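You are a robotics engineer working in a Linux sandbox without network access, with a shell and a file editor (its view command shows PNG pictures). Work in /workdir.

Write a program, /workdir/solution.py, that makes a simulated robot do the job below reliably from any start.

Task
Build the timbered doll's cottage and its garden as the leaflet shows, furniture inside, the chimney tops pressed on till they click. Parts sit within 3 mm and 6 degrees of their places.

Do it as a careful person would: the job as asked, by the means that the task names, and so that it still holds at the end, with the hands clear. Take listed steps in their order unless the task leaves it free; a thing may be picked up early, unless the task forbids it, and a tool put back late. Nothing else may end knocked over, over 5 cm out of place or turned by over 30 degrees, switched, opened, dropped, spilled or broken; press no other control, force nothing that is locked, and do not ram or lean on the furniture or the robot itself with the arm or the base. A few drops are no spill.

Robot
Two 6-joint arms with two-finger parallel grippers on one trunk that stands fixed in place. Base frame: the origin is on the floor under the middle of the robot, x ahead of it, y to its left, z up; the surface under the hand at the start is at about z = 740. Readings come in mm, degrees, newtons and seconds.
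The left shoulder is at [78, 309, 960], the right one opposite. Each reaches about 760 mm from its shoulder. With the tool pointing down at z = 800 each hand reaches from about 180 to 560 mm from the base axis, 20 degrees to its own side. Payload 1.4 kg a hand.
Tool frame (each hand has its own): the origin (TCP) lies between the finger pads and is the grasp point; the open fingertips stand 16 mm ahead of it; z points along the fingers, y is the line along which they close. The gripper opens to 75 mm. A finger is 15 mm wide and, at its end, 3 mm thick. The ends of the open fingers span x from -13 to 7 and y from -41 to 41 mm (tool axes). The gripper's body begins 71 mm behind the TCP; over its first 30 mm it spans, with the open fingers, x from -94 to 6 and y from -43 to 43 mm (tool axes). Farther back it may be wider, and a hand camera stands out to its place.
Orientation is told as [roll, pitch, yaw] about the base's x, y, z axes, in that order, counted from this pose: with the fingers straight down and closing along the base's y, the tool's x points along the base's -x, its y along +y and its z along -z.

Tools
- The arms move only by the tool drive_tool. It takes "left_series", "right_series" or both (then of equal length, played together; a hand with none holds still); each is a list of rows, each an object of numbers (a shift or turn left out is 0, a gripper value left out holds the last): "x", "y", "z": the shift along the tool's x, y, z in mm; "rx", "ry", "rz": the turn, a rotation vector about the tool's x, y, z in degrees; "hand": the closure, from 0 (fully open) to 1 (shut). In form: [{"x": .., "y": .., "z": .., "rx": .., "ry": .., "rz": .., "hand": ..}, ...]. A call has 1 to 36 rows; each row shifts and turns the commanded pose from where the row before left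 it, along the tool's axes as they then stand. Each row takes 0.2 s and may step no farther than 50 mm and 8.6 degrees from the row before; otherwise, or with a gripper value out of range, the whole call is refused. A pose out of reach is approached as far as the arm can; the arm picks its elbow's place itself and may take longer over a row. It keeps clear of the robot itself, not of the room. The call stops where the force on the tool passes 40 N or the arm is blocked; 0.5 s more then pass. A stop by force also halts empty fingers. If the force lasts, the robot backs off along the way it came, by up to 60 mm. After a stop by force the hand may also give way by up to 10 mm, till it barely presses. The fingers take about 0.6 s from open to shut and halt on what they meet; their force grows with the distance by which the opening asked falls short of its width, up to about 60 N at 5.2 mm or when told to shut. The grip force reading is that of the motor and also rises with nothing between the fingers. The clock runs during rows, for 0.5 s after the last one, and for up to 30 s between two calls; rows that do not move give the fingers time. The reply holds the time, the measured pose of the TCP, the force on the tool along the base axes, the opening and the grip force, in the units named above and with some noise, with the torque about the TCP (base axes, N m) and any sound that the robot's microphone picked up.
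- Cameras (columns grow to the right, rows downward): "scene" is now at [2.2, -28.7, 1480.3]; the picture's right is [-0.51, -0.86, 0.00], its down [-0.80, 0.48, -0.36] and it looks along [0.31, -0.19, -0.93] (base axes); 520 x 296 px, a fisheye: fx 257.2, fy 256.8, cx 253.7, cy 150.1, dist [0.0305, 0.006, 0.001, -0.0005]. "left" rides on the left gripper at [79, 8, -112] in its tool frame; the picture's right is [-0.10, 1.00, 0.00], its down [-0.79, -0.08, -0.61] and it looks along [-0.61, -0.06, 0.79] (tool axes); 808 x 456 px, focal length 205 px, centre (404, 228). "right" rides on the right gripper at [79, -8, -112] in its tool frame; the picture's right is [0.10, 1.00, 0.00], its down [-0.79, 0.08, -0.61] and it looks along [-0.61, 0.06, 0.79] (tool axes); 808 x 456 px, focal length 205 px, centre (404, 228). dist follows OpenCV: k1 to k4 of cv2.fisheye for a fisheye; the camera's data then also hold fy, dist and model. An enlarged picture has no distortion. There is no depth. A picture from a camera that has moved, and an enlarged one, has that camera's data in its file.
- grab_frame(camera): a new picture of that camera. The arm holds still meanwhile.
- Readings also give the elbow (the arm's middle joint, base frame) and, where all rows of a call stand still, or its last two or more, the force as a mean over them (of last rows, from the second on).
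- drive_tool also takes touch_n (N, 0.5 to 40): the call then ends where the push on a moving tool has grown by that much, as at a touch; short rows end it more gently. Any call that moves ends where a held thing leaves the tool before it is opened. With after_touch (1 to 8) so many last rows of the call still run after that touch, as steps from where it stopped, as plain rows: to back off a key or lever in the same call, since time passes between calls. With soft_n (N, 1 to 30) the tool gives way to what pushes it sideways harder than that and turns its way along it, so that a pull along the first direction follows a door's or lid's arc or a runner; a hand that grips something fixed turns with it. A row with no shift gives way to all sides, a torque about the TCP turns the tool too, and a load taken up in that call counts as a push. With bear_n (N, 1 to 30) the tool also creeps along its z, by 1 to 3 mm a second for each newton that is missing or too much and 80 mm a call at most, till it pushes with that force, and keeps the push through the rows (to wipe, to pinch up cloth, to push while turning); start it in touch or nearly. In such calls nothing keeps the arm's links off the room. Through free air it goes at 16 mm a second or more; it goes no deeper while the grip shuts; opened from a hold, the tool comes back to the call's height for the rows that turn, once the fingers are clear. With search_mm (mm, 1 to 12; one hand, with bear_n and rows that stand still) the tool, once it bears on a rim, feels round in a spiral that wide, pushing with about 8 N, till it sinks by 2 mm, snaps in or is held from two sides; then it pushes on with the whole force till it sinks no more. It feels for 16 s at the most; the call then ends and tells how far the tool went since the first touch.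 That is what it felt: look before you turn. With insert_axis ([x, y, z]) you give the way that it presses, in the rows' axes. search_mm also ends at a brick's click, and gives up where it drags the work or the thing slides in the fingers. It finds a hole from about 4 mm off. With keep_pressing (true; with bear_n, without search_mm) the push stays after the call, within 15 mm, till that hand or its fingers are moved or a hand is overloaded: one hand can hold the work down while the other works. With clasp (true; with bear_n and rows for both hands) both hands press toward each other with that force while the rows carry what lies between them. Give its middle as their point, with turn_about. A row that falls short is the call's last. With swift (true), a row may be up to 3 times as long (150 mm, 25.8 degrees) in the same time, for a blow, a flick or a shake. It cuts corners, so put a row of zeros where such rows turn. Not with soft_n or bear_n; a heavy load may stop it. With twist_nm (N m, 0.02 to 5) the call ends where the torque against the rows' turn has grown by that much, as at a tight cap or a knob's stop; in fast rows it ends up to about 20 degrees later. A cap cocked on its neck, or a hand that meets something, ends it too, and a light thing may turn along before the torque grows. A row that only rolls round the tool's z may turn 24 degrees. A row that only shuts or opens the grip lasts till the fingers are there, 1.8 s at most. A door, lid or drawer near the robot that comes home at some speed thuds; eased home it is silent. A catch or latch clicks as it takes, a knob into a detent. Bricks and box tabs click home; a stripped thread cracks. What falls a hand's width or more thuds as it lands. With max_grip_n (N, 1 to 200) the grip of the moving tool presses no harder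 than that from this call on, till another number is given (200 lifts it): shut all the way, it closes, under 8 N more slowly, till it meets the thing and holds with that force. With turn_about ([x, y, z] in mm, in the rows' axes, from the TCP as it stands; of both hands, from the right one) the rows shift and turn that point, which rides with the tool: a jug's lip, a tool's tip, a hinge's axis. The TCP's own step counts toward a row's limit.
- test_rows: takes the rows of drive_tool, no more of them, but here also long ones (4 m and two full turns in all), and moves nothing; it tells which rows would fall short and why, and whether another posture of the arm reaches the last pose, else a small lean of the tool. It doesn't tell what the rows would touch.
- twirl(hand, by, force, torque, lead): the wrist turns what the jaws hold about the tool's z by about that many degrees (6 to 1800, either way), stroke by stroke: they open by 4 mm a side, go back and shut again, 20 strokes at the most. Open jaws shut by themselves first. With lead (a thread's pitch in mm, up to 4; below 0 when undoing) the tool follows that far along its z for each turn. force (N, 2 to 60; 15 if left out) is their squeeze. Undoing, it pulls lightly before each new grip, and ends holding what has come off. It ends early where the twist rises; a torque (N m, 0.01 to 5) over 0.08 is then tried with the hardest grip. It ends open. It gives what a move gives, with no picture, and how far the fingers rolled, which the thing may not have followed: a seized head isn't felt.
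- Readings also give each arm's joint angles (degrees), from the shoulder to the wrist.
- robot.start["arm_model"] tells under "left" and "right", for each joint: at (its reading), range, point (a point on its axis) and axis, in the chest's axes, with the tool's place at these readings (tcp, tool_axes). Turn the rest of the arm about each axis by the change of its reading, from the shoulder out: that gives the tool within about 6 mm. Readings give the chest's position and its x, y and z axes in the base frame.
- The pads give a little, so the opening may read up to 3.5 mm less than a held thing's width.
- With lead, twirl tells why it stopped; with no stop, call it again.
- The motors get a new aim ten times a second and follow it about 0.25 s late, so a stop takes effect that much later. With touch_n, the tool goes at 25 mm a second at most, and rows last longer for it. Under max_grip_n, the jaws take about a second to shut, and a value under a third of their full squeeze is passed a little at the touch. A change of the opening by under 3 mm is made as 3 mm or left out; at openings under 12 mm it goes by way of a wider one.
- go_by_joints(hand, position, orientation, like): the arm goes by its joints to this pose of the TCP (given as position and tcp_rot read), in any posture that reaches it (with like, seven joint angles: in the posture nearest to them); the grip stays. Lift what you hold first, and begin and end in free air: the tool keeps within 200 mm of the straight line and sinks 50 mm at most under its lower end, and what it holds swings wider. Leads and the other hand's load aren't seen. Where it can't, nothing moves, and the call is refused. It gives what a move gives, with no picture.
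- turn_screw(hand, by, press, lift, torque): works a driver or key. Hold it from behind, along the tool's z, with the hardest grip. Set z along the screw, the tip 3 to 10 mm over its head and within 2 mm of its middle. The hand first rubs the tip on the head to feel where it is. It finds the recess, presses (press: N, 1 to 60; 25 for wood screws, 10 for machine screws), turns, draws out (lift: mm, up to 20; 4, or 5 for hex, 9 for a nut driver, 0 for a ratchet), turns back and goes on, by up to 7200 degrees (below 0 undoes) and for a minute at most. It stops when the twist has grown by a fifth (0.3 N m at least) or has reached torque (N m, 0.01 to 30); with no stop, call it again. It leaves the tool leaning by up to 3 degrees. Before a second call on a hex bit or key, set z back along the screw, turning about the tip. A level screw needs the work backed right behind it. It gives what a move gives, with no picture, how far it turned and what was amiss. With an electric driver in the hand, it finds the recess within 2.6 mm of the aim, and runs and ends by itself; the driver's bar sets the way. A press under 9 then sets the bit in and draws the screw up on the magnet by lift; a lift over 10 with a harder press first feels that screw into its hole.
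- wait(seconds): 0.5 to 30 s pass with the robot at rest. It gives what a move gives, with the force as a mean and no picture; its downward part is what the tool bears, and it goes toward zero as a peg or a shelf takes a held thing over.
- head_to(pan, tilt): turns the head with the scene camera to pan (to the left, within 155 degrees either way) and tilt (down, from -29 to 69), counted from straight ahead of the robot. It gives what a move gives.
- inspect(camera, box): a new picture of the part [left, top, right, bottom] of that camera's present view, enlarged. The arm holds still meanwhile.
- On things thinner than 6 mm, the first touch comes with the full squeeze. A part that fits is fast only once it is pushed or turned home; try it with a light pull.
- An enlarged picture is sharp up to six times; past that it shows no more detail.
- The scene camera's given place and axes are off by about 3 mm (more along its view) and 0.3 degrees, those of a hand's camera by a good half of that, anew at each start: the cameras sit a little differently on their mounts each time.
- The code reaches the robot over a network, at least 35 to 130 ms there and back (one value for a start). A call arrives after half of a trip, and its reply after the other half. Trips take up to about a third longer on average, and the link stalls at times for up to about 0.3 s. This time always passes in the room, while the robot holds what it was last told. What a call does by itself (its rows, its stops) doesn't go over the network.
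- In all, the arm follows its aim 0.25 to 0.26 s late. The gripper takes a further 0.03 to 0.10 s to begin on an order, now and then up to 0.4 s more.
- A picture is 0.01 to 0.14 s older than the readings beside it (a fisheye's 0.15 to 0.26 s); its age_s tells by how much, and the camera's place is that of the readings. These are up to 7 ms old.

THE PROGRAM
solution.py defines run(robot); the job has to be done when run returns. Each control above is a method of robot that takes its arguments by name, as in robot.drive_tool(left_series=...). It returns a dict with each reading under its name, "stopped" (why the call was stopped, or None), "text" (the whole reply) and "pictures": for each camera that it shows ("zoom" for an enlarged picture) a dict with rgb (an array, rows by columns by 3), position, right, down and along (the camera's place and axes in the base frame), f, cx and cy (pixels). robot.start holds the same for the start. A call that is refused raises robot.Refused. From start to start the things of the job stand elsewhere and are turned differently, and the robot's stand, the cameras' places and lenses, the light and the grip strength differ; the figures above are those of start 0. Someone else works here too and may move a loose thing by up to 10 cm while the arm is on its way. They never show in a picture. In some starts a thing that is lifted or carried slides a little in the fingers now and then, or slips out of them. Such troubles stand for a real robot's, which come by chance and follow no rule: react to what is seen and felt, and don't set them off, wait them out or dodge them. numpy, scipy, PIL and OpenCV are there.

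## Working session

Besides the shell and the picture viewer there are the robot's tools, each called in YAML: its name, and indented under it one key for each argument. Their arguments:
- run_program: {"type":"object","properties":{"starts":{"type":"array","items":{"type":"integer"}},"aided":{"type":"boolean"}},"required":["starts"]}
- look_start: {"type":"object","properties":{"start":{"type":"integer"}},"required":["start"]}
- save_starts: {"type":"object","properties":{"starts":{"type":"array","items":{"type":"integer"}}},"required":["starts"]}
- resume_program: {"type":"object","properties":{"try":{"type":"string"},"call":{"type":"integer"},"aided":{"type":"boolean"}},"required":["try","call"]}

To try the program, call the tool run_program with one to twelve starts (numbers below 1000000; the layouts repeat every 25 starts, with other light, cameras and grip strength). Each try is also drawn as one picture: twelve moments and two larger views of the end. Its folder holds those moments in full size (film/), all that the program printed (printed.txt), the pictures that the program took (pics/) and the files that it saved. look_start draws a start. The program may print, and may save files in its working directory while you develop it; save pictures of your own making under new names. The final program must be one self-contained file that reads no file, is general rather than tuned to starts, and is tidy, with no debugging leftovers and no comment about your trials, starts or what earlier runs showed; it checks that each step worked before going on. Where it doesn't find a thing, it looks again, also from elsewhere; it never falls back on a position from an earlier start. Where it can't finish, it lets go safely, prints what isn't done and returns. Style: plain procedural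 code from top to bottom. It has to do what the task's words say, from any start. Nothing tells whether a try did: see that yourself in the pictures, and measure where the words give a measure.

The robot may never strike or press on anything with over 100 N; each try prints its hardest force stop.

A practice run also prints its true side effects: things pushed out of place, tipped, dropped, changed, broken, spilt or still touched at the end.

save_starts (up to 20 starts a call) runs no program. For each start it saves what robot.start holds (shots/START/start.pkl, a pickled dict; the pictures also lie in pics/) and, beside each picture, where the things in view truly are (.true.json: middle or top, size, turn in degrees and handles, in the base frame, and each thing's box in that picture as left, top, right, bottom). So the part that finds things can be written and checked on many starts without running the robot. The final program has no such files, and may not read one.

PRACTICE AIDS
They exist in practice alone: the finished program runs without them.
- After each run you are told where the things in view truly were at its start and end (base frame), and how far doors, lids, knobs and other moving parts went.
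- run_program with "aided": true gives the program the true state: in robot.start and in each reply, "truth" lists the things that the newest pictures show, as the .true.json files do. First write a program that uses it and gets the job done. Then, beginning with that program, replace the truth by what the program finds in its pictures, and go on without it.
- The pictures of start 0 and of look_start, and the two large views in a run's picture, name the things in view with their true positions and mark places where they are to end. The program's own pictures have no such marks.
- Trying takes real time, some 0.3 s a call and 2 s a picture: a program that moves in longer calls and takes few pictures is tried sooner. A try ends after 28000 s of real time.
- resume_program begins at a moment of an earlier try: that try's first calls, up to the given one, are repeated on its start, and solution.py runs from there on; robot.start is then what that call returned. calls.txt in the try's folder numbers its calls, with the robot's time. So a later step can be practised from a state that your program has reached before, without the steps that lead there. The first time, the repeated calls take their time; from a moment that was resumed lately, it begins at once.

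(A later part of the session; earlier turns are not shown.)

```bash
cd /workdir; cat src/f_move.py src/d_arm.py; cat dev/go.sh; cat solution.py
```

```text
# ---------------------------------------------------------------------------
# Moving
# ---------------------------------------------------------------------------

STIFFNESS = np.array([80, 80, 80, 20, 10, 10.0])  # of the joints, in newton metres per radian
SHOULDER_FRICTION = np.array([0, 0.7, 0, 0, 0, 0])  # degrees by which that joint trails its command
FULL_OPENING = 75.0
RUN_UP = 18.0  # the way that the joints need to settle into a steady descent


class Mishap(Exception):
    """A step did not go as planned and has to be thought over."""


def note_reply(job, reply):
    for hand, arm in job["arms"].items():
        note_joints(arm, read_joints(arm, reply))
        arm["width"], arm["force"] = reply[hand + "_gripper_width"], np.array(reply[hand + "_force"])
    job["reply"] = reply
    job["clicks"] += any(sound in reply["text"].lower() for sound in ("click", "snap"))


def is_astray(arm, mm, degrees):
    distance, angle = gap(arm["aim"], chain(arm, arm["q"])[0])
    return distance > mm or angle > degrees


def off_trunk(aim, width):
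    """An aim, moved as little as need be to where the robot will let its hand go."""
    if trunk_room(aim[None], np.array([width]))[0] >= 3:
        return aim
    moved = np.array([shifted(aim, distance * way) for distance in range(1, 26) for way in (X, Z)])
    return next(iter(moved[trunk_room(moved, np.full(len(moved), width)) >= 3]), aim)


def drive(job, hand, aims, still=1, opening=None, **options):
    """Takes the commanded pose through the aims, which are poses as the robot reckons them."""
    arm = job["arms"][hand]
    aims = [off_trunk(aim, arm["width"]) for aim in aims]
    rows = rows_through(arm["aim"], aims) + [{"x": 0.0} for _ in range(still)]
    if opening is not None:
        rows[0]["hand"] = float(np.clip(1 - opening / FULL_OPENING, 0, 1))
    arm["aim"] = aims[-1] if aims else arm["aim"]
    for first in range(0, len(rows), 36):
        note_reply(job, job["robot"].drive_tool(**{hand + "_series": rows[first:first + 36]}, **options))
        DEBUG_call(job, hand, len(rows))
        if job["reply"]["stopped"]:
            arm["aim"], arm["bias"] = chain(arm, arm["q"])[0], np.zeros(6)
            raise Mishap(f"the {hand} arm was stopped: {job['reply']['stopped']}")
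        if "out of reach" in job["reply"]["text"] and (first + 36 < len(rows) or is_astray(arm, 9, 3)):
            arm["aim"], arm["bias"] = chain(arm, arm["q"])[0], np.zeros(6)
            raise Mishap(f"the {hand} arm fell short of its aim")


def set_opening(job, hand, opening, **options):
    drive(job, hand, [], opening=opening, **options)


def eased(arm, a, b, pace):
    """Aims from the angles a to b that start and end gently, at most pace millimetres apart."""
    count = int(1.5 * max(np.linalg.norm((b - a) * LEVERS) / pace, np.abs(b - a).max() / 8)) + 1
    return [chain(arm, a + (b - a) * (3 - 2 * s) * s * s)[0] for s in np.arange(1, count + 1) / count]


def room_around(job, hand):
    arm = job["arms"][hand]
    return arm_clearance(arm, surroundings(job, hand), arm["q"], arm["width"], TRAVEL_ROOM, load_of(arm))


def get_clear(job, hand):
    """Draws a hand that is close among things back or up, whichever way gives it the most room."""
    arm, around, tool = job["arms"][hand], surroundings(job, hand), tool_of(job["arms"][hand])
    ways = [Z, -tool[:3, 2], unit(1.01 * Z - tool[:3, 2]), *unit(job["dice"].normal(0, 1, (12, 3)) + Z - tool[:3, 2])]
    steps = [joints_for(arm, shifted(tool, 35 * way)) - joints_for(arm, tool) for way in ways]
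    steps += [np.array([0, -4.0, 0, 0, 0, 0]), 45 * unit((arm["park"] - arm["q"]) * LEVERS) / LEVERS]

    def room_along(step):
        rooms = np.array([arm_clearance(arm, around, arm["q"] + share * step, arm["width"], 20, load_of(arm))
                          for share in (0.1, 0.25, 0.5, 0.75, 1)])
        beyond = np.maximum(arm["range"][:, 0] + 2 - arm["q"] - step, arm["q"] + step + 2 - arm["range"][:, 1]).max() > 0
        return rooms.sum() + 8 * np.minimum(rooms - 1, 0).sum() - 1000 * beyond

    drive(job, hand, eased(arm, arm["q"], arm["q"] + max(steps, key=room_along) - SHOULDER_FRICTION, 14))


def travel(job, hand, goal, opening=None):
    """Takes the arm to the angles goal through free air."""
    arm = job["arms"][hand]
    if np.abs(goal - arm["q"]).max() < 2 and opening is None:
        return
    path = plan_path(job, hand, goal)
    if path is None and room_around(job, hand) < TRAVEL_ROOM:
        get_clear(job, hand)
        path = plan_path(job, hand, goal)
    if path is None:
        raise Mishap(f"no clear way for the {hand} arm")
    path = [solve_joints(arm, arm["aim"])[0]] + path
    drive(job, hand, [T for a, b in zip(path, path[1:]) for T in eased(arm, a, b, 45 if arm["held"] else 70)], opening=opening)
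    # The commanded pose is never told, and drifts from what the rows add up to: the readings draw it back.
    arm["aim"] = nudged(arm["aim"], 0.25 * twist_between(arm["aim"], chain(arm, arm["q"])[0]))
    arm["bias"] = np.zeros(6)


def park(job, hand):
    travel(job, hand, job["arms"][hand]["park"])


def make_room(job, hand, tool):
    """Parks the other arm, unless it is well out of the way of a hand that goes to tool."""
    arm, around = job["arms"][hand], obstacles(arm_bodies(job["arms"][other_hand(hand)]))
    goal = joints_for(arm, tool)
    passed = [goal - [0, 12, 0, 0, 0, 0]] + [goal + share * (arm["q"] - goal) for share in (0, 0.2, 0.4, 0.6)]
    if any(arm_clearance(arm, around, q, FULL_OPENING, 50, load_of(arm)) < 40 for q in passed):
        park(job, other_hand(hand))


def aim_for(arm, tool, force=(0, 0, 0), heading=1):
    """The aim that holds the tool at a true pose and pushes with force, given how the arm has lately trailed.

    The heading is 1 if the shoulder sinks on the way there and -1 if it rises.
    """
    aim = nudged(chain(arm, joints_for(arm, tool) + heading * SHOULDER_FRICTION)[0], arm["bias"])
    if not np.any(force):
        return aim
    q = solve_joints(arm, aim)[0]
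    return chain(arm, q + torques(arm, q, force) * (np.degrees(1 / STIFFNESS) + arm["errors"][SAG]))[0]


def aims_through(arm, tools):
    shoulder = np.r_[arm["q"][1], [joints_for(arm, T)[1] for T in tools]]
    headings = np.clip(np.diff(shoulder) / 0.15, -1, 1)
    return [aim_for(arm, T, heading=heading) for T, heading in zip(tools, headings)]


def glide(job, hand, tools, **options):
    """Moves the tool through true poses."""
    drive(job, hand, aims_through(job["arms"][hand], tools), **options)


def line(a, b, step):
    """Poses from a to b, about step millimetres apart."""
    twist = twist_between(a, b)
    count = int(np.linalg.norm(twist[:3]) / step + np.degrees(np.linalg.norm(twist[3:])) / 6) + 1
    return [nudged(a, twist * (k + 1) / count) for k in range(count)]


def approach(job, hand, start, tool, gain=0.6):
    """Goes to start and on to tool at an even pace; learns from how far it ends from there, and returns that twist."""
    arm = job["arms"][hand]
    glide(job, hand, line(tool_of(arm), start, 10) + line(start, tool, 4.6))
    error = twist_between(tool_of(arm), tool)
    arm["bias"] = np.clip(arm["bias"] + gain * np.clip(error, -6, 6), *np.outer((-1, 1), [20] * 3 + [0.1] * 3))
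    return error


def arrive(job, hand, tool, opening=None):
    """Takes the hand through free air to a true pose, coming down on it from above."""
    make_room(job, hand, tool)
    travel(job, hand, joints_for(job["arms"][hand], tool) - [0, 3, 0, 0, 0, 0], opening)
    approach(job, hand, shifted(tool, RUN_UP * Z), tool, 0.9)


def relax(job, hand):
    """Takes the strain off an arm by commanding the pose that it is in."""
    arm = job["arms"][hand]
    drive(job, hand, [chain(arm, arm["q"])[0]], still=0)


# ---------------------------------------------------------------------------
# Arms: kinematics, and learning how the true hand differs from its readings
# ---------------------------------------------------------------------------

HANDS = ("left", "right")
JOINTS = [0, 1, 3, 4, 5, 6]
STRAIGHT_ELBOW = 38.0  # nearer to straight, the arm no longer follows its commands well
# Unknowns of an arm: shift and tilt of its foot, and per joint its offset, sag and backlash,
# and the shift and turn of its camera on the mount.
FOOT, OFFSET, SAG, BACKLASH, MOUNT = (slice(k, k + 6) for k in range(0, 30, 6))
ARM_GUESS = np.r_[[0] * 12, 0, 0.04, 0.03, 0.35, 0.7, 0, 0.15, 0.04, 0.02, 0, 0.05, 0.04, [0] * 6]
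ARM_DOUBT = np.r_[[12.0] * 3, [0.012] * 3, [2.0] * 6, 0.01, 0.03, 0.04, 0.15, 0.25, 0.01,
                  0.06, 0.03, 0.03, 0.03, 0.05, 0.05, [1.7] * 3, [0.003] * 3]
MODEL_NOISE = spread(0.3, 0.07)


def read_pose(reply, hand):
    R = Rotation.from_euler("xyz", reply[hand + "_tcp_rot"], degrees=True).as_matrix()
    return pose(reply[hand + "_position"], R @ DOWN)


def make_arm(start, hand):
    model = start["arm_model"][hand]
    chest = np.array([0.0, 0.0, np.round(start["chest position"][2])])
    u, _, vt = np.linalg.svd(np.array(model["tool_axes"]).T)
    arm = {"hand": hand, "at": np.array(model["at"])[JOINTS], "range": np.array(model["range"])[JOINTS],
           "points": np.array(model["point"])[JOINTS] + chest, "axes": unit(np.array(model["axis"])[JOINTS]),
           "tool": pose(model["tcp"] + chest, u @ vt)}
    arm.update(q=arm["at"].copy(), aim=arm["tool"], lean=np.zeros(6), kit=np.eye(4), held=None,
               width=start[hand + "_gripper_width"], errors=ARM_GUESS.copy(), doubt=np.diag(ARM_DOUBT ** 2),
               mount=inverse(arm["tool"]) @ camera_pose(start["pictures"][hand]), bias=np.zeros(6), looked=np.zeros(6),
               lens=dict(make_view(start["pictures"][hand], None, []), image=None))
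    square = np.array([0, 0, 90, 90, 90, 0.0])
    arm["tool"], arm["points"], arm["axes"] = chain(arm, square)
    arm["at"] = square
    return arm


def chain(arm, q):
    """The tool's pose and the joints' points and axes at the angles q, as the robot reckons them."""
    R, t = np.eye(3), np.zeros(3)
    points, axes = np.zeros((6, 3)), np.zeros((6, 3))
    for i, angle in enumerate(np.radians(q - arm["at"])):
        points[i], axes[i] = R @ arm["points"][i] + t, R @ arm["axes"][i]
        R = R @ rodrigues(arm["axes"][i] * angle)
        t = points[i] - R @ arm["points"][i]
    return pose(t, R) @ arm["tool"], points, axes


def reckoned(arm, q):
    """The tool's poses at many sets of angles, as the robot reckons them."""
    T = np.eye(4)
    for point, axis, angles in zip(arm["points"], arm["axes"], np.radians(q - arm["at"]).T):
        joint = np.tile(np.eye(4), (len(q), 1, 1))
        joint[:, :3, :3] = Rotation.from_rotvec(np.outer(angles, axis)).as_matrix()
        T = T @ pose(point) @ joint @ pose(-point)
    return T @ arm["tool"]


def jacobian(point, points, axes):
    """The twist at a point per degree of each joint."""
    return np.radians(np.vstack([np.cross(axes, point - points).T, axes.T]))


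def solve_joints(arm, T):
    """Joint angles for reckoned tool poses, elbow up, and how far the poses lie out of reach."""
    P, A = arm["points"], arm["axes"]
    whole = T @ inverse(arm["tool"])
    R = whole[..., :3, :3]
    wrist = R @ [P[5, 0], P[5, 1], P[4, 2]] + whole[..., :3, 3] - P[0]
    azimuth = np.arctan2(wrist[..., 1], wrist[..., 0])
    c, s = np.cos(azimuth)[..., None], np.sin(azimuth)[..., None]
    radial, across = c * R[..., 0, :] + s * R[..., 1, :], c * R[..., 1, :] - s * R[..., 0, :]
    pitch, swing = np.arctan2(radial[..., 2], R[..., 2, 2]), -np.arcsin(np.clip(across[..., 2], -1, 1))
    roll = np.arctan2(across[..., 0], across[..., 1])
    drop = P[3, 2] - P[4, 2]
    out = np.hypot(wrist[..., 0], wrist[..., 1]) + P[0, 0] + drop * np.sin(pitch) - P[1, 0]
    up = wrist[..., 2] + P[0, 2] + drop * np.cos(pitch) - P[1, 2]
    upper, fore = np.linalg.norm(P[2] - P[1]), np.linalg.norm(P[3] - P[2])
    span = np.hypot(out, up)
    bend = np.arccos(np.clip((span ** 2 - upper ** 2 - fore ** 2) / (2 * upper * fore), -1, 1))
    shoulder = np.arctan2(out, up) - np.arctan2(fore * np.sin(bend), upper + fore * np.cos(bend))
    elbow = bend - np.arctan2(P[3, 0] - P[2, 0], P[3, 2] - P[2, 2])
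    change = [azimuth * A[0, 2], shoulder, elbow, pitch - shoulder - elbow, swing * A[4, 0], roll * A[5, 2]]
    return arm["at"] + np.degrees(np.stack(change, -1)), span - upper - fore


def foot_of(arm, errors):
    return arm["kit"] @ turned(pose(errors[FOOT][:3]), rodrigues(errors[FOOT][3:]), arm["points"][0])


def true_chain(arm, q, lean, errors=None):
    """The tool's true pose in the kit's frame, with the joints' points, axes and loads."""
    errors = arm["errors"] if errors is None else errors
    T, P, A = chain(arm, q)
    weights = ((1, 12, P[1:3].mean(0)), (2, 10, P[2:4].mean(0)), (3, 6, P[4]), (5, 8, P[5] + 40 * T[:3, 2]))
    load = sum(newtons / 1000 * (np.cross(centre - P, -Z) * A).sum(1) * (np.arange(6) <= link)
               for link, newtons, centre in weights)
    T, P, A = chain(arm, q + errors[OFFSET] + errors[SAG] * load - errors[BACKLASH] * lean)
    foot = foot_of(arm, errors)
    return foot @ T, apply(foot, P), A @ foot[:3, :3].T, load


def mount_of(arm, errors=None):
    return nudged(arm["mount"], (arm["errors"] if errors is None else errors)[MOUNT])


def camera_model(arm, q, errors):
    """The hand camera's true pose, and its derivative by the arm's unknowns."""
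    T, P, A, load = true_chain(arm, q, arm["lean"], errors)
    camera = T @ mount_of(arm, errors)
    J = jacobian(camera[:3, 3], P, A)
    K, R, O = arm["kit"][:3, :3], T[:3, :3], np.zeros((3, 3))
    foot = np.block([[K, np.cross(K.T, camera[:3, 3] - P[0]).T], [O, K]])
    return camera, np.hstack([foot, J, J * load, -J * arm["lean"], np.block([[R, O], [O, R]])])


def learn_arm(arm, camera, cov, trusted):
    """A Kalman step: the camera was seen to be there. A surprise from a trusted view shakes the belief in the foot."""
    q, errors = arm["q"], arm["errors"]
    expected, H = camera_model(arm, q, errors)
    miss = twist_between(expected, camera)
    if trusted and miss @ np.linalg.solve(H @ arm["doubt"] @ H.T + cov, miss) > 25:
        arm["doubt"][:3, :3] += np.outer(miss[:3], miss[:3])
    for _ in range(3):
        expected, H = camera_model(arm, q, errors)
        gain = arm["doubt"] @ H.T @ np.linalg.inv(H @ arm["doubt"] @ H.T + cov)
        errors = arm["errors"] + gain @ (twist_between(expected, camera) + H @ (errors - arm["errors"]))
    arm["errors"], arm["doubt"] = errors, arm["doubt"] - gain @ H @ arm["doubt"]


def rough_joints(arm, goals):
    """The readings at which the tool is near true poses, and a cost that is infinite out of reach."""
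    q, beyond = solve_joints(arm, inverse(foot_of(arm, arm["errors"])) @ goals)
    q = q - arm["errors"][OFFSET]
    room = np.minimum(q - arm["range"][:, 0], arm["range"][:, 1] - q)
    room[..., 2] = np.minimum(room[..., 2], q[..., 2] - STRAIGHT_ELBOW)
    room[..., 4] -= 4
    cost = (np.clip(1 - (room - 6) / 16, 0, None) ** 2).sum(-1)
    return q, np.where((room.min(-1) > 6) & (beyond < 0), cost, np.inf)


def joints_for(arm, goal):
    """The readings at which the tool truly is at goal."""
    q = rough_joints(arm, goal)[0]
    return q - arm["errors"][SAG] * true_chain(arm, q, np.zeros(6))[3]


def torques(arm, q, force):
    T, P, A = chain(arm, q)
    return np.cross(A, T[:3, 3] - P) @ force / 1000


def tool_of(arm, force=None):
    """The tool's true pose. If it pushes with a force, the joints give behind their motors."""
    give = 0 if force is None else arm["errors"][SAG] * torques(arm, arm["q"], force)
    return true_chain(arm, arm["q"] - give, arm["lean"])[0]


def note_joints(arm, q):
    arm["lean"] = np.clip(arm["lean"] + np.where(np.abs(q - arm["q"]) > 0.04, q - arm["q"], 0) / 0.15, -1, 1)
    arm["q"] = q


def read_joints(arm, reply):
    """The joint angles that best agree with all readings of a reply."""
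    q = np.array(reply[arm["hand"] + "_joint angles"])[JOINTS]
    T, P, A = chain(arm, q)
    weight = np.r_[[1 / 0.12] * 3, [1 / 0.0012] * 3]
    J = np.vstack([jacobian(T[:3, 3], P, A) * weight[:, None], np.eye(6) / 0.05])
    miss = np.r_[twist_between(T, read_pose(reply, arm["hand"])) * weight, np.zeros(6)]
    return q + np.linalg.lstsq(J, miss, rcond=None)[0]


def rows_through(start, poses):
    """Rows of drive_tool that take the commanded pose from start through the poses."""
    rows = []
    for goal in poses:
        distance, angle = gap(start, goal)
        count = int(max(distance / 48, angle / 8.4)) + 1
        twist = twist_between(start, goal) / count
        for _ in range(count):
            local = np.r_[twist[:3] @ start[:3, :3], np.degrees(twist[3:] @ start[:3, :3])]
            rows.append(dict(zip(("x", "y", "z", "rx", "ry", "rz"), local.tolist())))
            start = nudged(start, twist)
    return rows
#!/bin/bash
# go.sh "python kwargs for dev_run"
cat > /workdir/solution.py <<X
import sys; sys.path.insert(0,'/workdir/dev')
from lib import *
def run(robot): dev_run(robot,$1)
X
import sys; sys.path.insert(0,'/workdir/dev')
from lib import *
def run(robot): dev_run(robot,resume=[('052_start25',253),('052_start27',258),('050_start0',289),('050_start7',267)],stop='long wall',limit=480)
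```

resume_program:
  try: "runs/052_start27"
  call: 258

```text
start 27: the program ran to its end; ended at 953 s after 222 calls; force stops 0; side effects: cottage back on the floor; picture: runs/054_start27/film.png
truly, at the start (base frame, mm): long wall panel middle [628.0, 152.0, 778.0], turned -90.0 degrees; red door panel middle [576.0, 240.0, 778.0], turned -90.0 degrees; side wall panel middle [524.0, 120.0, 778.0], turned -90.0 degrees; window panel middle [524.0, 240.0, 778.0], turned -90.0 degrees; side wall panel middle [576.0, 120.0, 778.0], turned -90.0 degrees; window panel middle [472.0, 102.0, 778.0], turned -90.0 degrees; brick fireplace middle [654.0, 246.0, 772.0], turned -174.0 degrees; stair flight middle [471.0, 243.0, 773.0], turned -121.0 degrees; loft floor middle [392.0, 155.0, 763.0], turned -90.0 degrees; gable panel middle [468.0, -295.0, 774.0], turned -90.0 degrees; gable panel middle [520.0, -295.0, 774.0], turned -90.0 degrees; attic cot middle [374.0, -236.0, 757.0], turned 163.0 degrees; slate roof middle [439.0, -442.0, 783.0], turned -10.0 degrees; chimney stack middle [349.0, -282.0, 764.0], turned -93.0 degrees; picket fence middle [438.0, -25.0, 763.0], turned -90.0 degrees; picket fence middle [438.0, -135.0, 763.0], turned -90.0 degrees
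truly, at the end (base frame, mm): red door panel middle [559.0, 250.0, 778.0], turned -89.0 degrees; side wall panel middle [511.0, 128.0, 778.0], turned -89.0 degrees; window panel middle [508.0, 248.0, 778.0], turned -89.0 degrees; side wall panel middle [563.0, 130.0, 778.0], turned -89.0 degrees; window panel middle [459.0, 109.0, 778.0], turned -89.0 degrees; brick fireplace middle [587.0, -111.0, 786.0], turned 91.0 degrees; stair flight middle [600.0, -41.0, 787.0], turned -88.0 degrees; loft floor middle [379.0, 160.0, 763.0], turned -89.0 degrees; gable panel middle [465.0, -288.0, 774.0], turned -89.0 degrees; gable panel middle [517.0, -287.0, 774.0], turned -89.0 degrees; attic cot middle [370.0, -231.0, 757.0], turned 164.0 degrees; slate roof middle [439.0, -439.0, 783.0], turned -9.0 degrees; chimney stack middle [346.0, -278.0, 764.0], turned -91.0 degrees; picket fence middle [428.0, -19.0, 763.0], turned -89.0 degrees; picket fence middle [431.0, -129.0, 763.0], turned -89.0 degrees; tiny apple tree middle [365.0, 49.0, 760.0], turned 32.0 degrees
```

resume_program:
  try: "runs/050_start0"
  call: 289

```text
start 0: the program ran to its end; ended at 746 s after 93 calls; force stops 0; side effects: none; picture: runs/055_start0/film.png
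truly, at the start (base frame, mm): long wall panel middle [628.0, 152.0, 778.0], turned -90.0 degrees; red door panel middle [576.0, 240.0, 778.0], turned -90.0 degrees; side wall panel middle [524.0, 120.0, 778.0], turned -90.0 degrees; window panel middle [524.0, 240.0, 778.0], turned -90.0 degrees; side wall panel middle [576.0, 120.0, 778.0], turned -90.0 degrees; window panel middle [472.0, 102.0, 778.0], turned -90.0 degrees; brick fireplace middle [514.0, 304.0, 772.0], turned -99.0 degrees; stair flight middle [404.0, 326.0, 764.0], turned 161.0 degrees; loft floor middle [392.0, 155.0, 763.0], turned -90.0 degrees; gable panel middle [468.0, -295.0, 774.0], turned -90.0 degrees; gable panel middle [520.0, -295.0, 774.0], turned -90.0 degrees; attic cot middle [331.0, -411.0, 755.0], turned -20.0 degrees; slate roof middle [600.0, -330.0, 788.0], turned -90.0 degrees; chimney stack middle [390.0, -439.0, 764.0], turned 139.0 degrees; picket fence middle [438.0, -25.0, 763.0], turned -90.0 degrees; picket fence middle [438.0, -135.0, 763.0], turned -90.0 degrees
truly, at the end (base frame, mm): long wall panel middle [634.0, -80.0, 792.0], turned -90.0 degrees; red door panel middle [576.0, 240.0, 778.0], turned -90.0 degrees; side wall panel middle [524.0, 120.0, 778.0], turned -90.0 degrees; window panel middle [524.0, 240.0, 778.0], turned -90.0 degrees; side wall panel middle [576.0, 120.0, 778.0], turned -90.0 degrees; window panel middle [472.0, 102.0, 778.0], turned -90.0 degrees; brick fireplace middle [594.0, -121.0, 786.0], turned 90.0 degrees; stair flight middle [609.0, -52.0, 787.0], turned -92.0 degrees; loft floor middle [392.0, 155.0, 763.0], turned -90.0 degrees; gable panel middle [468.0, -295.0, 774.0], turned -90.0 degrees; gable panel middle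 [520.0, -295.0, 774.0], turned -90.0 degrees; attic cot middle [331.0, -411.0, 755.0], turned -20.0 degrees; slate roof middle [600.0, -330.0, 788.0], turned -90.0 degrees; chimney stack middle [390.0, -439.0, 764.0], turned 139.0 degrees; picket fence middle [438.0, -25.0, 763.0], turned -90.0 degrees; picket fence middle [438.0, -135.0, 763.0], turned -90.0 degrees
```

resume_program:
  try: "runs/050_start7"
  call: 267

```text
start 7: the program ran to its end; ended at 676 s after 87 calls; force stops 0; side effects: none; picture: runs/056_start7/film.png
truly, at the start (base frame, mm): long wall panel middle [628.0, 152.0, 778.0], turned -90.0 degrees; red door panel middle [576.0, 240.0, 778.0], turned -90.0 degrees; side wall panel middle [524.0, 120.0, 778.0], turned -90.0 degrees; window panel middle [524.0, 240.0, 778.0], turned -90.0 degrees; side wall panel middle [576.0, 120.0, 778.0], turned -90.0 degrees; window panel middle [472.0, 102.0, 778.0], turned -90.0 degrees; brick fireplace middle [363.0, 16.0, 772.0], turned 166.0 degrees; stair flight middle [524.0, 298.0, 773.0], turned 66.0 degrees; loft floor middle [392.0, 155.0, 763.0], turned -90.0 degrees; gable panel middle [468.0, -295.0, 774.0], turned -90.0 degrees; gable panel middle [520.0, -295.0, 774.0], turned -90.0 degrees; attic cot middle [506.0, -456.0, 757.0], turned -65.0 degrees; slate roof middle [621.0, -393.0, 783.0], turned -87.0 degrees; chimney stack middle [407.0, -440.0, 764.0], turned 31.0 degrees; picket fence middle [438.0, -25.0, 763.0], turned -90.0 degrees; picket fence middle [438.0, -135.0, 763.0], turned -90.0 degrees
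truly, at the end (base frame, mm): long wall panel middle [635.0, -80.0, 792.0], turned -90.0 degrees; red door panel middle [576.0, 240.0, 778.0], turned -90.0 degrees; side wall panel middle [524.0, 120.0, 778.0], turned -90.0 degrees; window panel middle [524.0, 240.0, 778.0], turned -90.0 degrees; side wall panel middle [576.0, 120.0, 778.0], turned -90.0 degrees; window panel middle [472.0, 102.0, 778.0], turned -90.0 degrees; brick fireplace middle [593.0, -121.0, 786.0], turned 89.0 degrees; stair flight middle [610.0, -52.0, 787.0], turned -90.0 degrees; loft floor middle [392.0, 155.0, 763.0], turned -90.0 degrees; gable panel middle [468.0, -295.0, 774.0], turned -90.0 degrees; gable panel middle [520.0, -295.0, 774.0], turned -90.0 degrees; attic cot middle [506.0, -456.0, 757.0], turned -65.0 degrees; slate roof middle [622.0, -393.0, 783.0], turned -87.0 degrees; chimney stack middle [407.0, -440.0, 764.0], turned 31.0 degrees; picket fence middle [438.0, -25.0, 763.0], turned -90.0 degrees; picket fence middle [438.0, -135.0, 763.0], turned -90.0 degrees
```

```bash
cd /workdir; ls runs | tail -5; head -60 runs/054_start27/log.txt; echo; head -40 runs/055_start0/log.txt; echo; head -30 runs/056_start7/log.txt
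```

```text
052_start44
053_start25
054_start27
055_start0
056_start7
 258 resumed /workdir/runs/052_start27/job258.pkl
 258 long wall take left w4.0 tilt 30 lean 0 skew 18 total 36.6 at [ 34. 232.   0.] then goal tilt 39 lean -27 cost 17.5 sunk 8
 264    last look 0.87 [-0.86 -0.07  0.08] [-0.17  1.09 -0.03]
 266    close_on [ 0.97 -2.97  2.98] [ 0.15 -0.47 -0.13]
 267    close_on [-0.44 -2.17  2.3 ] [ 0.19  0.18 -0.45]
 268    close_on [ 1.04 -0.99 -0.23] [ 0.18 -0.3  -0.17]
 269    grip 10.0 4.0 23.3
 270    swayed 1 [-0.03 -0.74  3.31] 9.4
 271    swayed 1.5 [-0.02 -1.16  7.48] 9.2
 272    swayed 2 [-0.1  -1.11  9.45] 9.2
 273    swayed 2.5 [ 0.39 -0.55 12.98] 9.2
 274    swayed 3 [-0.97 -1.72 15.09] 8.4
 276    tightened 7.0 24.7
 276 long wall goal  tilt 40 lean -27 cost 17.5 sunk 8
 276 SAVED held clock 560 real 28 cpu 6
 286    searched in hand 0.15 -> 0.18 (np.float64(20.9495768361325), np.float64(42.950742562820096))
 286    held 0.15 ['0.90', '0.91'] [-2.47  0.94 -1.41] [ 1.75 -0.56  0.91] sd [0.46 0.92 0.48]
 286 PRINT advance: the long wall cannot be made out in the hand
 286 long wall goal  tilt 38 lean -24 cost 14.7 sunk 8
 286 SAVED held clock 581 real 55 cpu 16
 292    searched in hand 0.18 -> 0.19 (np.float64(13.10042871911052), np.float64(44.556239987644574))
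 292    held 0.18 ['0.91', '0.90'] [-1.3  -0.88 -2.08] [ 0.21  0.05 -2.19] sd [0.43 0.94 0.48]
 292 PRINT advance: the long wall cannot be made out in the hand
 292 long wall table (put away)
 299    REPLY left None ['heard: thud']
 309        242 q 0.09 shown 0.84 found 0.11 [-265.85  418.86   -7.34] [ 0.22 -0.05  0.98] 1
 309        -2874 q -1.01 shown 0.87 found 0.02 [-264.38  420.14   26.01] [-0.    0.51  0.86] -61
 309    examined long wall 2 lost
 310    patch 4653 [-272.44  382.94   -8.84]
 311        831 q 0.65 shown 0.34 found 0.26 [-267.36  426.07   -7.65] [ 0.06 -0.04  1.  ] 178
 311    patch 76 [-210.53  227.12   20.93]
 315    patch 4186 [-272.82  474.41   -9.  ]
 316    patch 195 [ 39.05 268.66  13.  ]
 320    patch 233 [ 38.93 269.4   13.  ]
 321    patch 150 [-204.57  234.96   23.92]
 326    patch 2898 [-279.16   36.45   -9.  ]
 327    patch 96 [-201.19   99.21    0.  ]
 331    patch 949 [-281.51 -127.98   -9.  ]
 339    patch 4479 [-275.56  367.29   -9.  ]
 340        762 q 0.62 shown 0.20 found 0.15 [-325.61  273.86   -6.89] [ 1. -0. -0.] -69
 340        562 q 0.38 shown 0.24 found 0.15 [-265.5   283.84   -3.98] [ 0.99 -0.05  0.12] 21
 340        25 q 0.05 shown 0.76 found 0.51 [-270.1   313.1   -10.91] [0.12 0.   0.99] 179
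 340    patch 137 [-213.86  269.5     6.88]
 341        668 q 0.51 shown 0.24 found 0.20 [-325.47  268.52   -1.23] [ 0.99 -0.08 -0.09] -46
 341        719 q 0.50 shown 0.29 found 0.06 [-267.34  270.74   -6.9 ] [ 1.  0. -0.] -162
 344    patch 254 [-212.69  126.28    0.  ]
 349    patch 2488 [-279.95    8.69   -9.  ]
 350        -22 q -0.04 shown 0.84 found 0.56 [-277.55   -6.25   -9.58] [-0.07  0.03  1.  ] -1
 350        600 q 0.62 shown 0.14 found 0.10 [-331.02   12.65   -5.49] [ 0.98 -0.    0.19] 179
 350        391 q 0.41 shown 0.13 found 0.14 [-331.75   39.93   -6.9 ] [ 1. -0. -0.] -47
 353    patch 175 [-283.36 -228.41   -9.  ]
 357    patch 539 [-170.02 -388.66   23.71]
 358    patch 181 [ -64.62 -429.67   -5.55]
 363    patch 4405 [-275.72  398.22   -9.  ]
 364        386 q 0.34 shown 0.60 found 0.07 [-276.02  325.42  -11.  ] [0. 0. 1.] -8
 364    patch 823 [-276.41  285.93   -9.  ]
 365        51 q 0.12 shown 0.15 found 0.05 [-274.15  258.52   -1.9 ] [-0.01  0.14  0.99] -174
 365        28 q 0.05 shown 0.15 found 0.04 [-268.94  287.75    0.42] [-0.3   0.06  0.95] -154
 365        98 q 0.25 shown 0.20 found 0.03 [-316.87  327.37   -8.23] [-0.32 -0.03  0.95] -122
 368    patch 5124 [-277.51  204.64   -9.  ]

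 289 resumed /workdir/runs/050_start0/job289.pkl
 289 long wall take left w4.0 tilt 43 lean 18 skew 0 total 44.4 at [ 34. 232.   0.] then hand 
 294    last look 0.68 [0.13 0.09 0.18] [-0.11 -0.17 -0.13]
 296    close_on [ 0.68 -2.29  1.58] [ 0.35 -0.32 -0.12]
 297    close_on [-1.22  0.33 -2.51] [0.2  0.63 0.08]
 298    close_on [ 1.87 -0.61  2.11] [-0.02 -0.38  0.02]
 299    close_on [-0.94 -0.4  -0.42] [ 0.16 -0.16 -0.36]
 300    grip 8.9 4.0 5.6
 301    swayed 1 [-4.23 -0.32  1.99] 6.0
 302    swayed 1.5 [-4.32 -0.67  2.66] 5.9
 303    swayed 2 [-4.35 -0.2   3.52] 5.9
 304    swayed 2.5 [-4.76 -0.67  3.95] 5.8
 305    swayed 3 [-5.15 -0.85  4.23] 5.7
 306    swayed 3 [-5.5  -1.36  5.11] 5.6
 307    swayed 3.5 [-5.88 -1.46  5.02] 5.6
 308    swayed 3.5 [-5.94 -1.44  5.96] 5.5
 309    swayed 4 [-6.27 -1.56  6.36] 5.3
 310    swayed 4 [-6.35 -1.73  7.64] 5.3
 320        5182 q 0.93 shown 1.59 found 0.96 [ 34.01 231.34   0.09] [0.05 0.   1.  ] 0
 320        4677 q 0.86 shown 1.75 found 0.63 [ 35.73 231.42   0.5 ] [0.08 0.   1.  ] 0
 320    examined long wall 2 (np.float64(10.621944518009503), np.float64(12.638152620369052))
 320 long wall take left w4.0 tilt 34 lean -15 skew 0 total 42.6 at [ 34. 231.   0.] then hand 
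 325    last look 0.85 [-0.36 -0.23  0.15] [-0.08  0.37 -0.05]
 327    close_on [ 1.04 -4.71  0.86] [ 0.42 -0.66 -0.49]
 328    close_on [ 0.25 -1.41 -0.11] [ 0.35 -0.15  0.03]
 329    grip 4.9 4.0 11.5
 330    swayed 1 [ 0.64 -0.17  1.91] 4.9
 331    swayed 1.5 [ 0.21 -0.17  1.94] 4.9
 332    swayed 2 [0.22 0.01 3.02] 4.8
 333    swayed 2.5 [-0.26 -0.25  3.36] 4.7
 334    swayed 3 [-0.3  -0.86  6.52] 4.7
 335    swayed 3 [-0.18 -1.65  9.96] 4.7
 336    swayed 3.5 [-0.1  -3.1  15.29] 4.7
 338    tightened 2.9 59.7
 338 long wall hand  
 338 SAVED held clock 663 real 85 cpu 13
 345    held 0.71 ['0.98', '0.92'] [ 0.63 -1.02 -1.78] [ 1.83 -0.65  0.67] sd [0.86 0.91 0.89]
 347    close_on [-0.09 -0.76 -1.39] [-0.14  0.41  0.27]
 348    close_on [0.61 0.94 3.5 ] [ 0.47 -0.47 -0.02]
 349    close_on [-0.29  0.05 -0.27] [-0.21  0.04 -0.13]

 267 resumed /workdir/runs/050_start7/job267.pkl
 267 long wall take left w4.0 tilt 30 lean 0 skew 18 total 34.9 at [ 34. 232.   0.] then hand 
 273    last look 0.65 [ 0.49 -0.04  0.08] [ 0.   -0.36 -0.02]
 275    close_on [ 0.55 -4.11  0.83] [ 0.1  -0.64 -0.38]
 276    close_on [-2.75 -2.99 -2.55] [-0.1   0.75 -0.5 ]
 277    close_on [-0.42  0.5   0.47] [-0.12  0.1  -0.1 ]
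 278    grip 12.7 4.0 17.3
 279    swayed 1 [-1.8  -0.6   1.11] 10.1
 280    REPLY left stopped in row 12 (left hand): the held thing left the tool; the commanded pose is now the measured one ['stopped in row 12 (left hand): the held thing left the tool; the commanded pose is now the measured one']
 280 PRINT advance: the left arm was stopped: stopped in row 12 (left hand): the held thing left the tool; the commanded pose is now the measured one
 291        4718 q 0.70 shown 1.43 found 0.96 [ 33.33 231.89   0.03] [-0.05  0.    1.  ] 0
 291        4733 q 0.71 shown 1.43 found 0.96 [ 33.34 231.9    0.01] [-0.05  0.    1.  ] 0
 291    examined long wall 2 (np.float64(0.2932318984822239), np.float64(3.0377721273082594))
 291 long wall take left w4.0 tilt 33 lean -18 skew 0 total 40.5 at [ 33. 232.   0.] then hand 
 296    last look 0.83 [-0.1  -0.18  0.64] [-0.19  0.02 -0.09]
 298    close_on [-0.9  -3.59 -2.34] [ 0.56 -0.01 -0.64]
 299    close_on [-1.29 -1.58 -0.07] [ 0.44  0.15 -0.17]
 300    close_on [ 1.25 -0.1  -0.23] [ 0.19 -0.18 -0.14]
 301    grip 5.5 4.0 7.9
 302    swayed 1 [ 0.87 -1.07  8.7 ] 5.5
 303    swayed 1.5 [ 1.43 -2.86 15.95] 5.2
 305    tightened 2.7 55.8
 305 long wall hand  
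 305 SAVED held clock 586 real 50 cpu 14
 312    held 0.57 ['0.00', '0.91'] [ 0.19  1.2  -1.98] [-0.49  0.38 -0.61] sd [0.29 1.2  0.64]
 314    close_on [0.95 1.07 1.56] [0.05 0.16 0.01]
 315    close_on [ 1.57  0.1  -0.31] [ 0.05 -0.1  -0.32]
 316    close_on [-1.09 -0.2   1.22] [ 0.2  -0.02  0.51]
 317    grip 2.9 4.0 55.9
 321 long wall goal  tilt 61 lean -18 cost 12.4 sunk 8
```

```bash
cd /workdir; sed -n 1,30p runs/054_start27/moves.txt | cut -c1-220; ls runs/054_start27/ runs/054_start27/film runs/054_start27/dbg | head -60; grep -n "HOLDERS" -A14 src/b_kit.py | head -60
```

```text
259 522.4 left 61 [-67.03 209.93 179.34] q [11.74 38.9  67.87 48.07 66.98 10.3 ] dq [-15.44  25.92 -21.17   8.13  -5.69  94.16] lag [ 99.71  90.43 -85.23] F [-5.2  1.  -1.4] w 19.0
260 528.0 left 61 [ 36.43 295.7   99.98] q [ -3.2   64.29  46.78  55.98  61.3  104.3 ] dq [-0.5   0.53 -0.08  0.22 -0.    0.17] lag [-0.6   4.87 -4.73] F [-0.1  0.8  0.4] w 19.0
261 530.3 left 8 [ 29.86 297.14  68.26] q [ -3.4   67.79  46.61  56.01  61.2  104.41] dq [-0.3   0.73  0.08  0.19  0.09  0.06] lag [-2.36  2.92 -7.55] F [ 1.3 -0.4  1.4] w 19.0
262 LOOK left f 205 found 0.85 [-0.82 -0.53  0.67] [-0.07 -0.03 -0.02] sd [0.39 0.53 0.28]
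263 LOOK left f 205 found 0.86 [-0.64 -0.35  0.49] [-0.04  0.   -0.01] sd [0.4  0.54 0.29]
264 LOOK left f 398 found 0.84 [-0.74 -1.53  1.13] [ 0.31 -0.02 -0.02] sd [0.23 0.33 0.21]
265 535.1 left 8 [ 30.23 299.11  51.5 ] q [ -3.61  71.79  42.28  58.38  61.2  105.19] dq [ 0.29  0.15  0.8  -0.94  0.13  0.21] lag [-0.85 -2.52 -5.01] F [-3.8 -1.   1.1] w 19.0
266 536.9 left 6 [ 33.61 287.68  33.52] q [ -2.09  73.98  42.15  55.37  61.2  106.32] dq [ 0.14 -0.18  0.99 -0.98  0.28  0.37] lag [-0.32 -0.67 -3.06] F [-2.2  1.   0.6] w 19.0
267 539.0 left 7 [ 35.03 286.88  34.19] q [ -2.    73.11  43.7   53.69  61.19 106.8 ] dq [ 0.25  0.35 -0.29  0.41  0.39  0.02] lag [-1.54 -1.64 -2.99] F [0.2 0.4 0.4] w 19.0
268 541.1 left 7 [ 33.55 285.71  36.72] q [ -1.89  73.19  42.91  55.03  61.19 106.5 ] dq [ 0.29  0.4  -0.17 -0.21  0.49  0.17] lag [-0.02 -1.73 -3.77] F [-5.7  0.2  2. ] w 19.0
269 542.3 left 1 [ 33.65 285.3   37.27] q [ -1.89  73.19  42.87  54.77  61.12 105.29] dq [ 0.29  0.41 -0.13  0.05  0.57  1.38] lag [-0.17 -1.35 -4.31] F [3.8 3.1 0.2] w 10.0
270 545.4 left 12 [ 33.62 284.56  40.58] q [ -1.84  72.89  42.7   54.8   61.19 103.39] dq [ 0.18 -1.76 -0.48 -0.51 -1.55  2.12] lag [ 9.29 -4.49 23.05] F [-2.3  1.3 -1.8] w 9.4
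271 548.5 left 12 [ 33.63 284.14  44.74] q [ -1.76  72.52  42.42  55.41  61.41 103.19] dq [ 0.11 -1.69 -0.37 -0.66 -1.77  2.31] lag [ 9.19 -4.23 22.35] F [-1.   2.  -1.3] w 9.2
272 551.6 left 12 [ 33.55 284.19  46.71] q [ -1.73  72.29  42.32  55.74  61.62 103.2 ] dq [ 0.07 -1.82 -0.52 -0.38 -1.97  2.31] lag [ 9.12 -4.29 24.56] F [-1.7 -0.3 -3.2] w 9.2
273 554.7 left 12 [ 34.04 284.74  50.25] q [ -1.76  72.    42.07  56.17  61.72 103.21] dq [ 0.1  -1.68 -0.4  -0.52 -2.08  2.3 ] lag [ 8.54 -4.85 22.99] F [ 6.8  1.6 -2.8] w 9.2
274 557.7 left 12 [ 32.68 283.58  52.36] q [ -1.6   71.91  41.61  56.91  61.99 102.1 ] dq [-0.06 -1.88 -0.18 -0.73 -2.35  3.4 ] lag [ 9.78 -3.71 24.45] F [-7.3  0.5 -2.1] w 8.4
275 559.4 left 5 [ 31.22 283.66  60.77] q [-1.01 70.88 40.49 58.79 64.78 99.59] dq [-0.36 -4.17 -0.12 -0.19 -2.45  2.69] lag [12.03 -1.39 45.68] F [ 5.6 -0.4 -6.3] w 7.0
276 560.3 left 1 [ 31.22 283.57  60.86] q [-1.01 70.88 40.49 58.8  64.78 99.59] dq [-0.37 -4.16 -0.12 -0.19 -2.45  2.68] lag [12.03 -1.3  45.58] F [ 1.7  0.1 -5.9] w 7.0
277 566.1 right 25 [-388.74 -343.64  228.68] q [-38.62  -9.2  113.46  75.48  90.31  -8.52] dq [ 0.07 -0.5  -0.01  0.77 -0.31 -0.05] lag [-1.91  2.92  2.03] F [ 1.9 -0.4  0.7] w 28.2
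278 572.4 left 28 [ 27.16  54.91 156.02] q [ 22.4   56.72  55.41  27.41  71.27 109.51] dq [ 0.27  0.6   0.41 -0.96  0.39  0.15] lag [-0.1  -2.12 -7.23] F [-0.8  1.1  0.5] w 3.0
279 574.6 left 8 [ 23.92  56.2  115.5 ] q [ 22.46  60.72  55.3   27.1   71.3  109.6 ] dq [ 0.21  0.29  0.53 -0.64  0.36  0.07] lag [-1.16 -1.13 -5.6 ] F [-1.1  1.2  2.2] w 3.0
280 580.9 right 27 [-41.29 -54.99 176.82] q [ 12.11  25.7  101.27   4.97  56.7  -54.02] dq [ 0.18  0.75 -0.81 -0.48 -0.63 -0.44] lag [3.6  4.11 0.79] F [-2.  -0.6  1.1] w 28.2
281 LOOK left f 205 found 0.90 [ 9.47 -8.53  0.04] [-0.02  0.06 -1.35] sd [0.24 0.26 0.14]
282 LOOK left f 344 found 0.90 [ 0.27 -0.62 -0.55] [ 0.12 -0.03 -1.28] sd [0.16 0.21 0.11]
283 LOOK right f 205 found 0.86 [ 3.68 -8.53  0.1 ] [-0.01  0.   -1.5 ] sd [0.29 0.23 0.28]
284 LOOK right f 627 found 0.91 [-0.67  0.14  0.19] [ 0.   -0.12 -1.39] sd [0.12 0.13 0.19]
285 LOOK left f 279 found 0.92 [ 0.   -0.88 -0.92] [ 0.23 -0.01 -1.17] sd [0.22 0.24 0.11]
286 LOOK right f 442 found 0.87 [-0.01  0.67 -0.37] [ 0.06 -0.19 -1.24] sd [0.15 0.1  0.18]
287 592.2 left 4 [ 26.83  48.62 136.03] q [ 22.17  57.49  56.6   29.1   70.8  109.62] dq [-0.28 -1.32  0.1   0.45 -0.35  0.08] lag [ 0.79  2.08 12.83] F [ 4.2 -2.2  0.1] w 3.0
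288 594.1 left 6 [ 22.4   51.32 125.05] q [ 21.91  58.57  56.28  30.69  69.9  109.63] dq [-0.01  1.29  0.42 -1.14  0.55  0.07] lag [  0.89   1.27 -14.56] F [0.3 1.6 2.2] w 3.0
runs/054_start27/:
calls.txt
dbg
film
film.png
job276.pkl
job286.pkl
log.txt
moves.txt
pics
printed.txt
solution.py

runs/054_start27/dbg:
0264_longwall_take.pkl
0286_longwall_held.pkl
0292_longwall_held.pkl
0309_longwall_examined.pkl

runs/054_start27/film:
00_0s.png
01_43s.png
02_76s.png
03_114s.png
04_170s.png
05_224s.png
06_316s.png
07_398s.png
08_552s.png
09_765s.png
10_850s.png
11_953s.png
192:HOLDERS = [("long wall", 33.6, 232, 134, 13), ("side wall", -70.4, 200, 74, 13), ("side wall", -18.4, 200, 74, 13),
193-           ("door", -18.4, 320, 34, 13), ("window", -70.4, 320, 44, 13), ("window", -122.4, 182, 44, 13),
194-           ("gable", -126.4, -215, 60, 7.8), ("gable", -74.4, -215, 60, 7.8),
195-           ("fence", -156.4, 55, 62, 9.8), ("fence", -156.4, -55, 62, 9.8)]
196-
197-FIXED = ([(shape(solids), np.eye(4)) for solids in
198-          [garden_solids(), post_solids(), [block(*MAT_BOX, TABLE_Z, 0, MAT)],
199-           [box(-216.5, 45, 20, 20, 0, 14, PINE), disc(-216.5, 45, 4, 14, 14.1, OAK)]]
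200:          + [holder_solids(*holder[1:]) for holder in HOLDERS]])
201-
202-
203-# ---------------------------------------------------------------------------
204-# The robot's own shape
205-# ---------------------------------------------------------------------------
206-
207-# Sections of a finger: z, its rear edge and its thickness. The front edge is straight.
208-FINGER = [(16, -5, 1.9), (8, -13, 3.2), (-4, -23.5, 5.2), (-16, -33.5, 8.5), (-30, -47.5, 14.5),
209-          (-42, -62, 19.5), (-52, -90, 23.5), (-62, -94, 23.5)]
210-FINGER_FRONT = 6.3
211-
212-
213-def finger_solids(side, colour, grow=0.0):
214-    sections = [[(x, side * y, z + grow) for x in (rear - grow, FINGER_FRONT + grow) for y in (-grow, thick + grow)]
```

View /workdir/runs/054_start27/film.png

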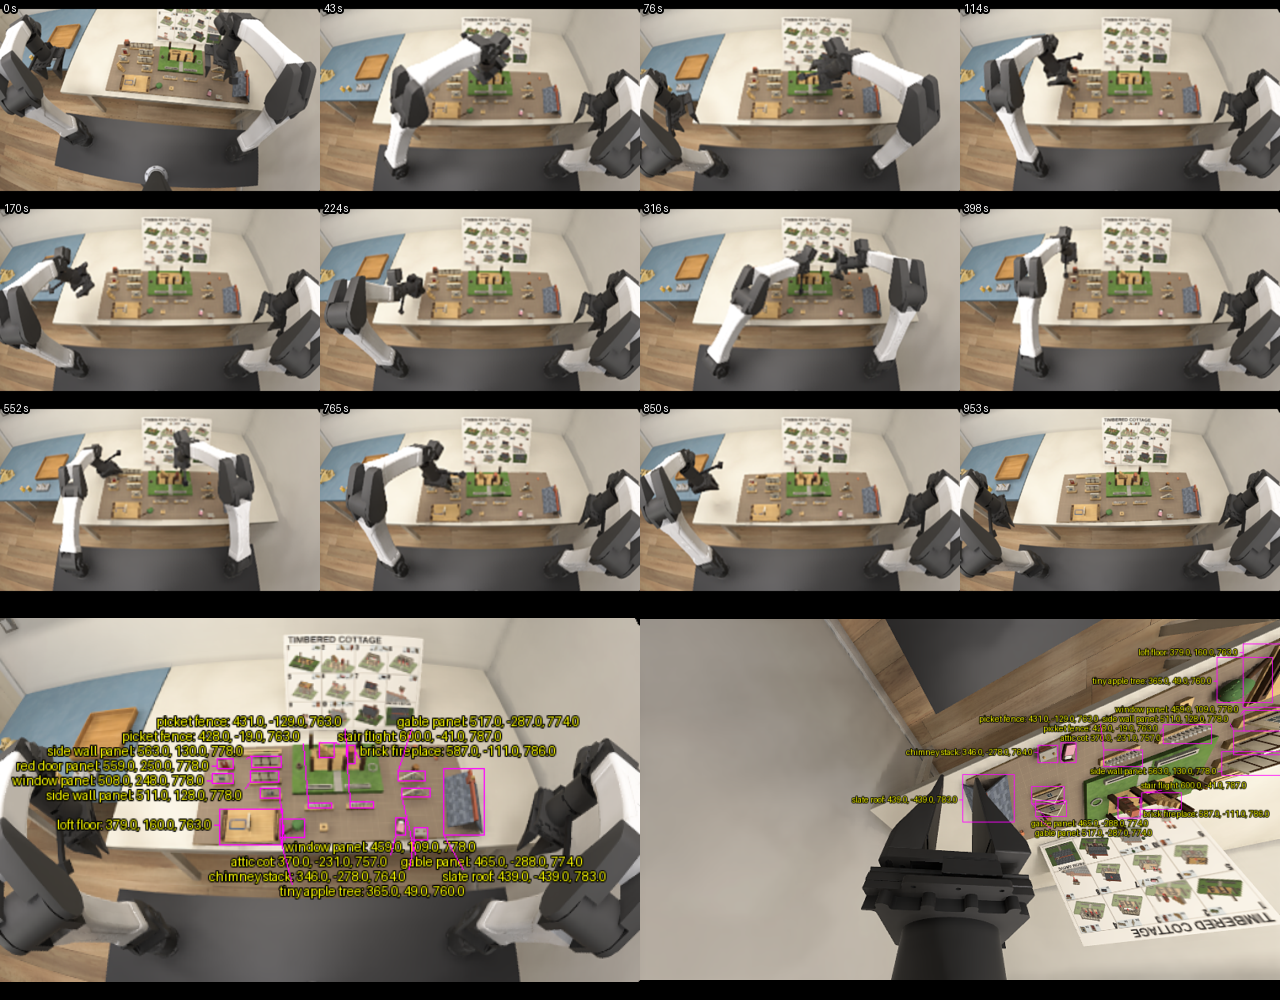

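```bash
cd /workdir; cat dev/case.py; python3 dev/case.py 054_start27 0286,0292 600 2 14 2>&1 | tail -3; grep -n "def fit_near" -A22 src/*.py; grep -n "def fit_part" -A16 src/*.py
```

```text
from lib import *
# case.py RUN pats [size cols margin_mm full]  -> v/a.png, crops around the part
a=sys.argv+[None]*6;run=a[1].replace('runs/','');size=int(a[3] or 300);cols=int(a[4] or 4);margin=float(a[5] or 14)
fs=sorted(f for pat in a[2].split(',') for f in glob.glob('/workdir/runs/%s/dbg/*%s*.pkl'%(run,pat)));ims=[]
for f in fs:
    c=load_case(f);B=c['bodies']+[(KINDS[c['kind']]['shape'],c['T'])]
    for v in c['views']:
        p=project(v,corners_of(KINDS[c['kind']],c['T'],margin))[0].clip(0,v['size']);r=max(np.ptp(p,axis=0).max()/2,20);m=(p.min(0)+p.max(0))/2;s=size/2/r
        im=overlay(v,B,None if a[6] else [len(B)-1],scale=s);im=cv2.getRectSubPix(cv2.copyMakeBorder(im,size,size,size,size,0),(size,size),tuple(float(u) for u in m*s+size))
        cv2.putText(im,os.path.basename(f)[:-4],(3,14),0,.45,(0,0,255),1);ims.append(im)
mont(ims,min(cols,len(ims)),'/workdir/v/a.png',1)
src/h_find.py:200:def fit_near(kind, views, bodies, T, cov=spread(2.5, 2)):
src/h_find.py-201-    """Like fit_part, for a part that may be farther from T than its edges are from each other."""
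src/h_find.py-202-    tables, root, dice = [], np.linalg.cholesky(cov), np.random.default_rng(0)
src/h_find.py-203-    for view in views:
src/h_find.py-204-        edges = visible_edges(view, bodies + [(kind["shape"], T)], [len(bodies)], 4.0, 200)
src/h_find.py-205-        if len(edges["at"]) > 5:
src/h_find.py-206-            points = apply(T, edges["at"])
src/h_find.py-207-            g = edge_gradient(view, points, edges["normal"])
src/h_find.py-208-            J = np.c_[g, np.cross(points - apply(T, kind["middle"]), g)] @ root
src/h_find.py-209-            reach = int(np.clip(2.5 * np.linalg.norm(J, axis=1).mean(), 8, 70))
src/h_find.py-210-            quality = edge_response(view, edges, project(view, points)[0], reach)[1].astype(np.float32)
src/h_find.py-211-            tables.append((J, reach, cv2.GaussianBlur(quality, (21, 1), 1 + reach / 25)))
src/h_find.py-212-
src/h_find.py-213-    def rate(trials):
src/h_find.py-214-        agreed = [quality[np.arange(len(J)), np.clip(trials @ J.T + reach + 0.5, 0, 2 * reach).astype(int)].sum(1) / np.sqrt(len(J))
src/h_find.py-215-                  for J, reach, quality in tables]
src/h_find.py-216-        return sum(agreed) - 0.03 * (trials ** 2).sum(1)
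src/h_find.py-217-
src/h_find.py-218-    guesses = climb(dice.normal(0, 1, (3000, 6)), rate, lambda trials, step: trials + dice.normal(0, step / 4, trials.shape))[0]
src/h_find.py-219-    fits = [fit_part(kind, views, bodies, T, cov, (14, 8, 5, 3, 2)),
src/h_find.py-220-            fit_part(kind, views, bodies, jostled(kind, T[None], guesses[:1] @ root.T)[0], cov, (5, 3, 2))]
src/h_find.py-221-    return fits[int(fits[1][2] > fits[0][2] + 0.02)]
src/h_find.py-222-
src/h_find.py:196:def fit_part(kind, views, bodies, T, cov, reaches=(8, 5, 3, 2), search=0):
src/h_find.py-197-    return fit(views, bodies + [(kind["shape"], T)], [len(bodies)], T, cov, reaches=reaches, search=search)
src/h_find.py-198-
src/h_find.py-199-
src/h_find.py-200-def fit_near(kind, views, bodies, T, cov=spread(2.5, 2)):
src/h_find.py-201-    """Like fit_part, for a part that may be farther from T than its edges are from each other."""
src/h_find.py-202-    tables, root, dice = [], np.linalg.cholesky(cov), np.random.default_rng(0)
src/h_find.py-203-    for view in views:
src/h_find.py-204-        edges = visible_edges(view, bodies + [(kind["shape"], T)], [len(bodies)], 4.0, 200)
src/h_find.py-205-        if len(edges["at"]) > 5:
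src/h_find.py-206-            points = apply(T, edges["at"])
src/h_find.py-207-            g = edge_gradient(view, points, edges["normal"])
src/h_find.py-208-            J = np.c_[g, np.cross(points - apply(T, kind["middle"]), g)] @ root
src/h_find.py-209-            reach = int(np.clip(2.5 * np.linalg.norm(J, axis=1).mean(), 8, 70))
src/h_find.py-210-            quality = edge_response(view, edges, project(view, points)[0], reach)[1].astype(np.float32)
src/h_find.py-211-            tables.append((J, reach, cv2.GaussianBlur(quality, (21, 1), 1 + reach / 25)))
src/h_find.py-212-
```

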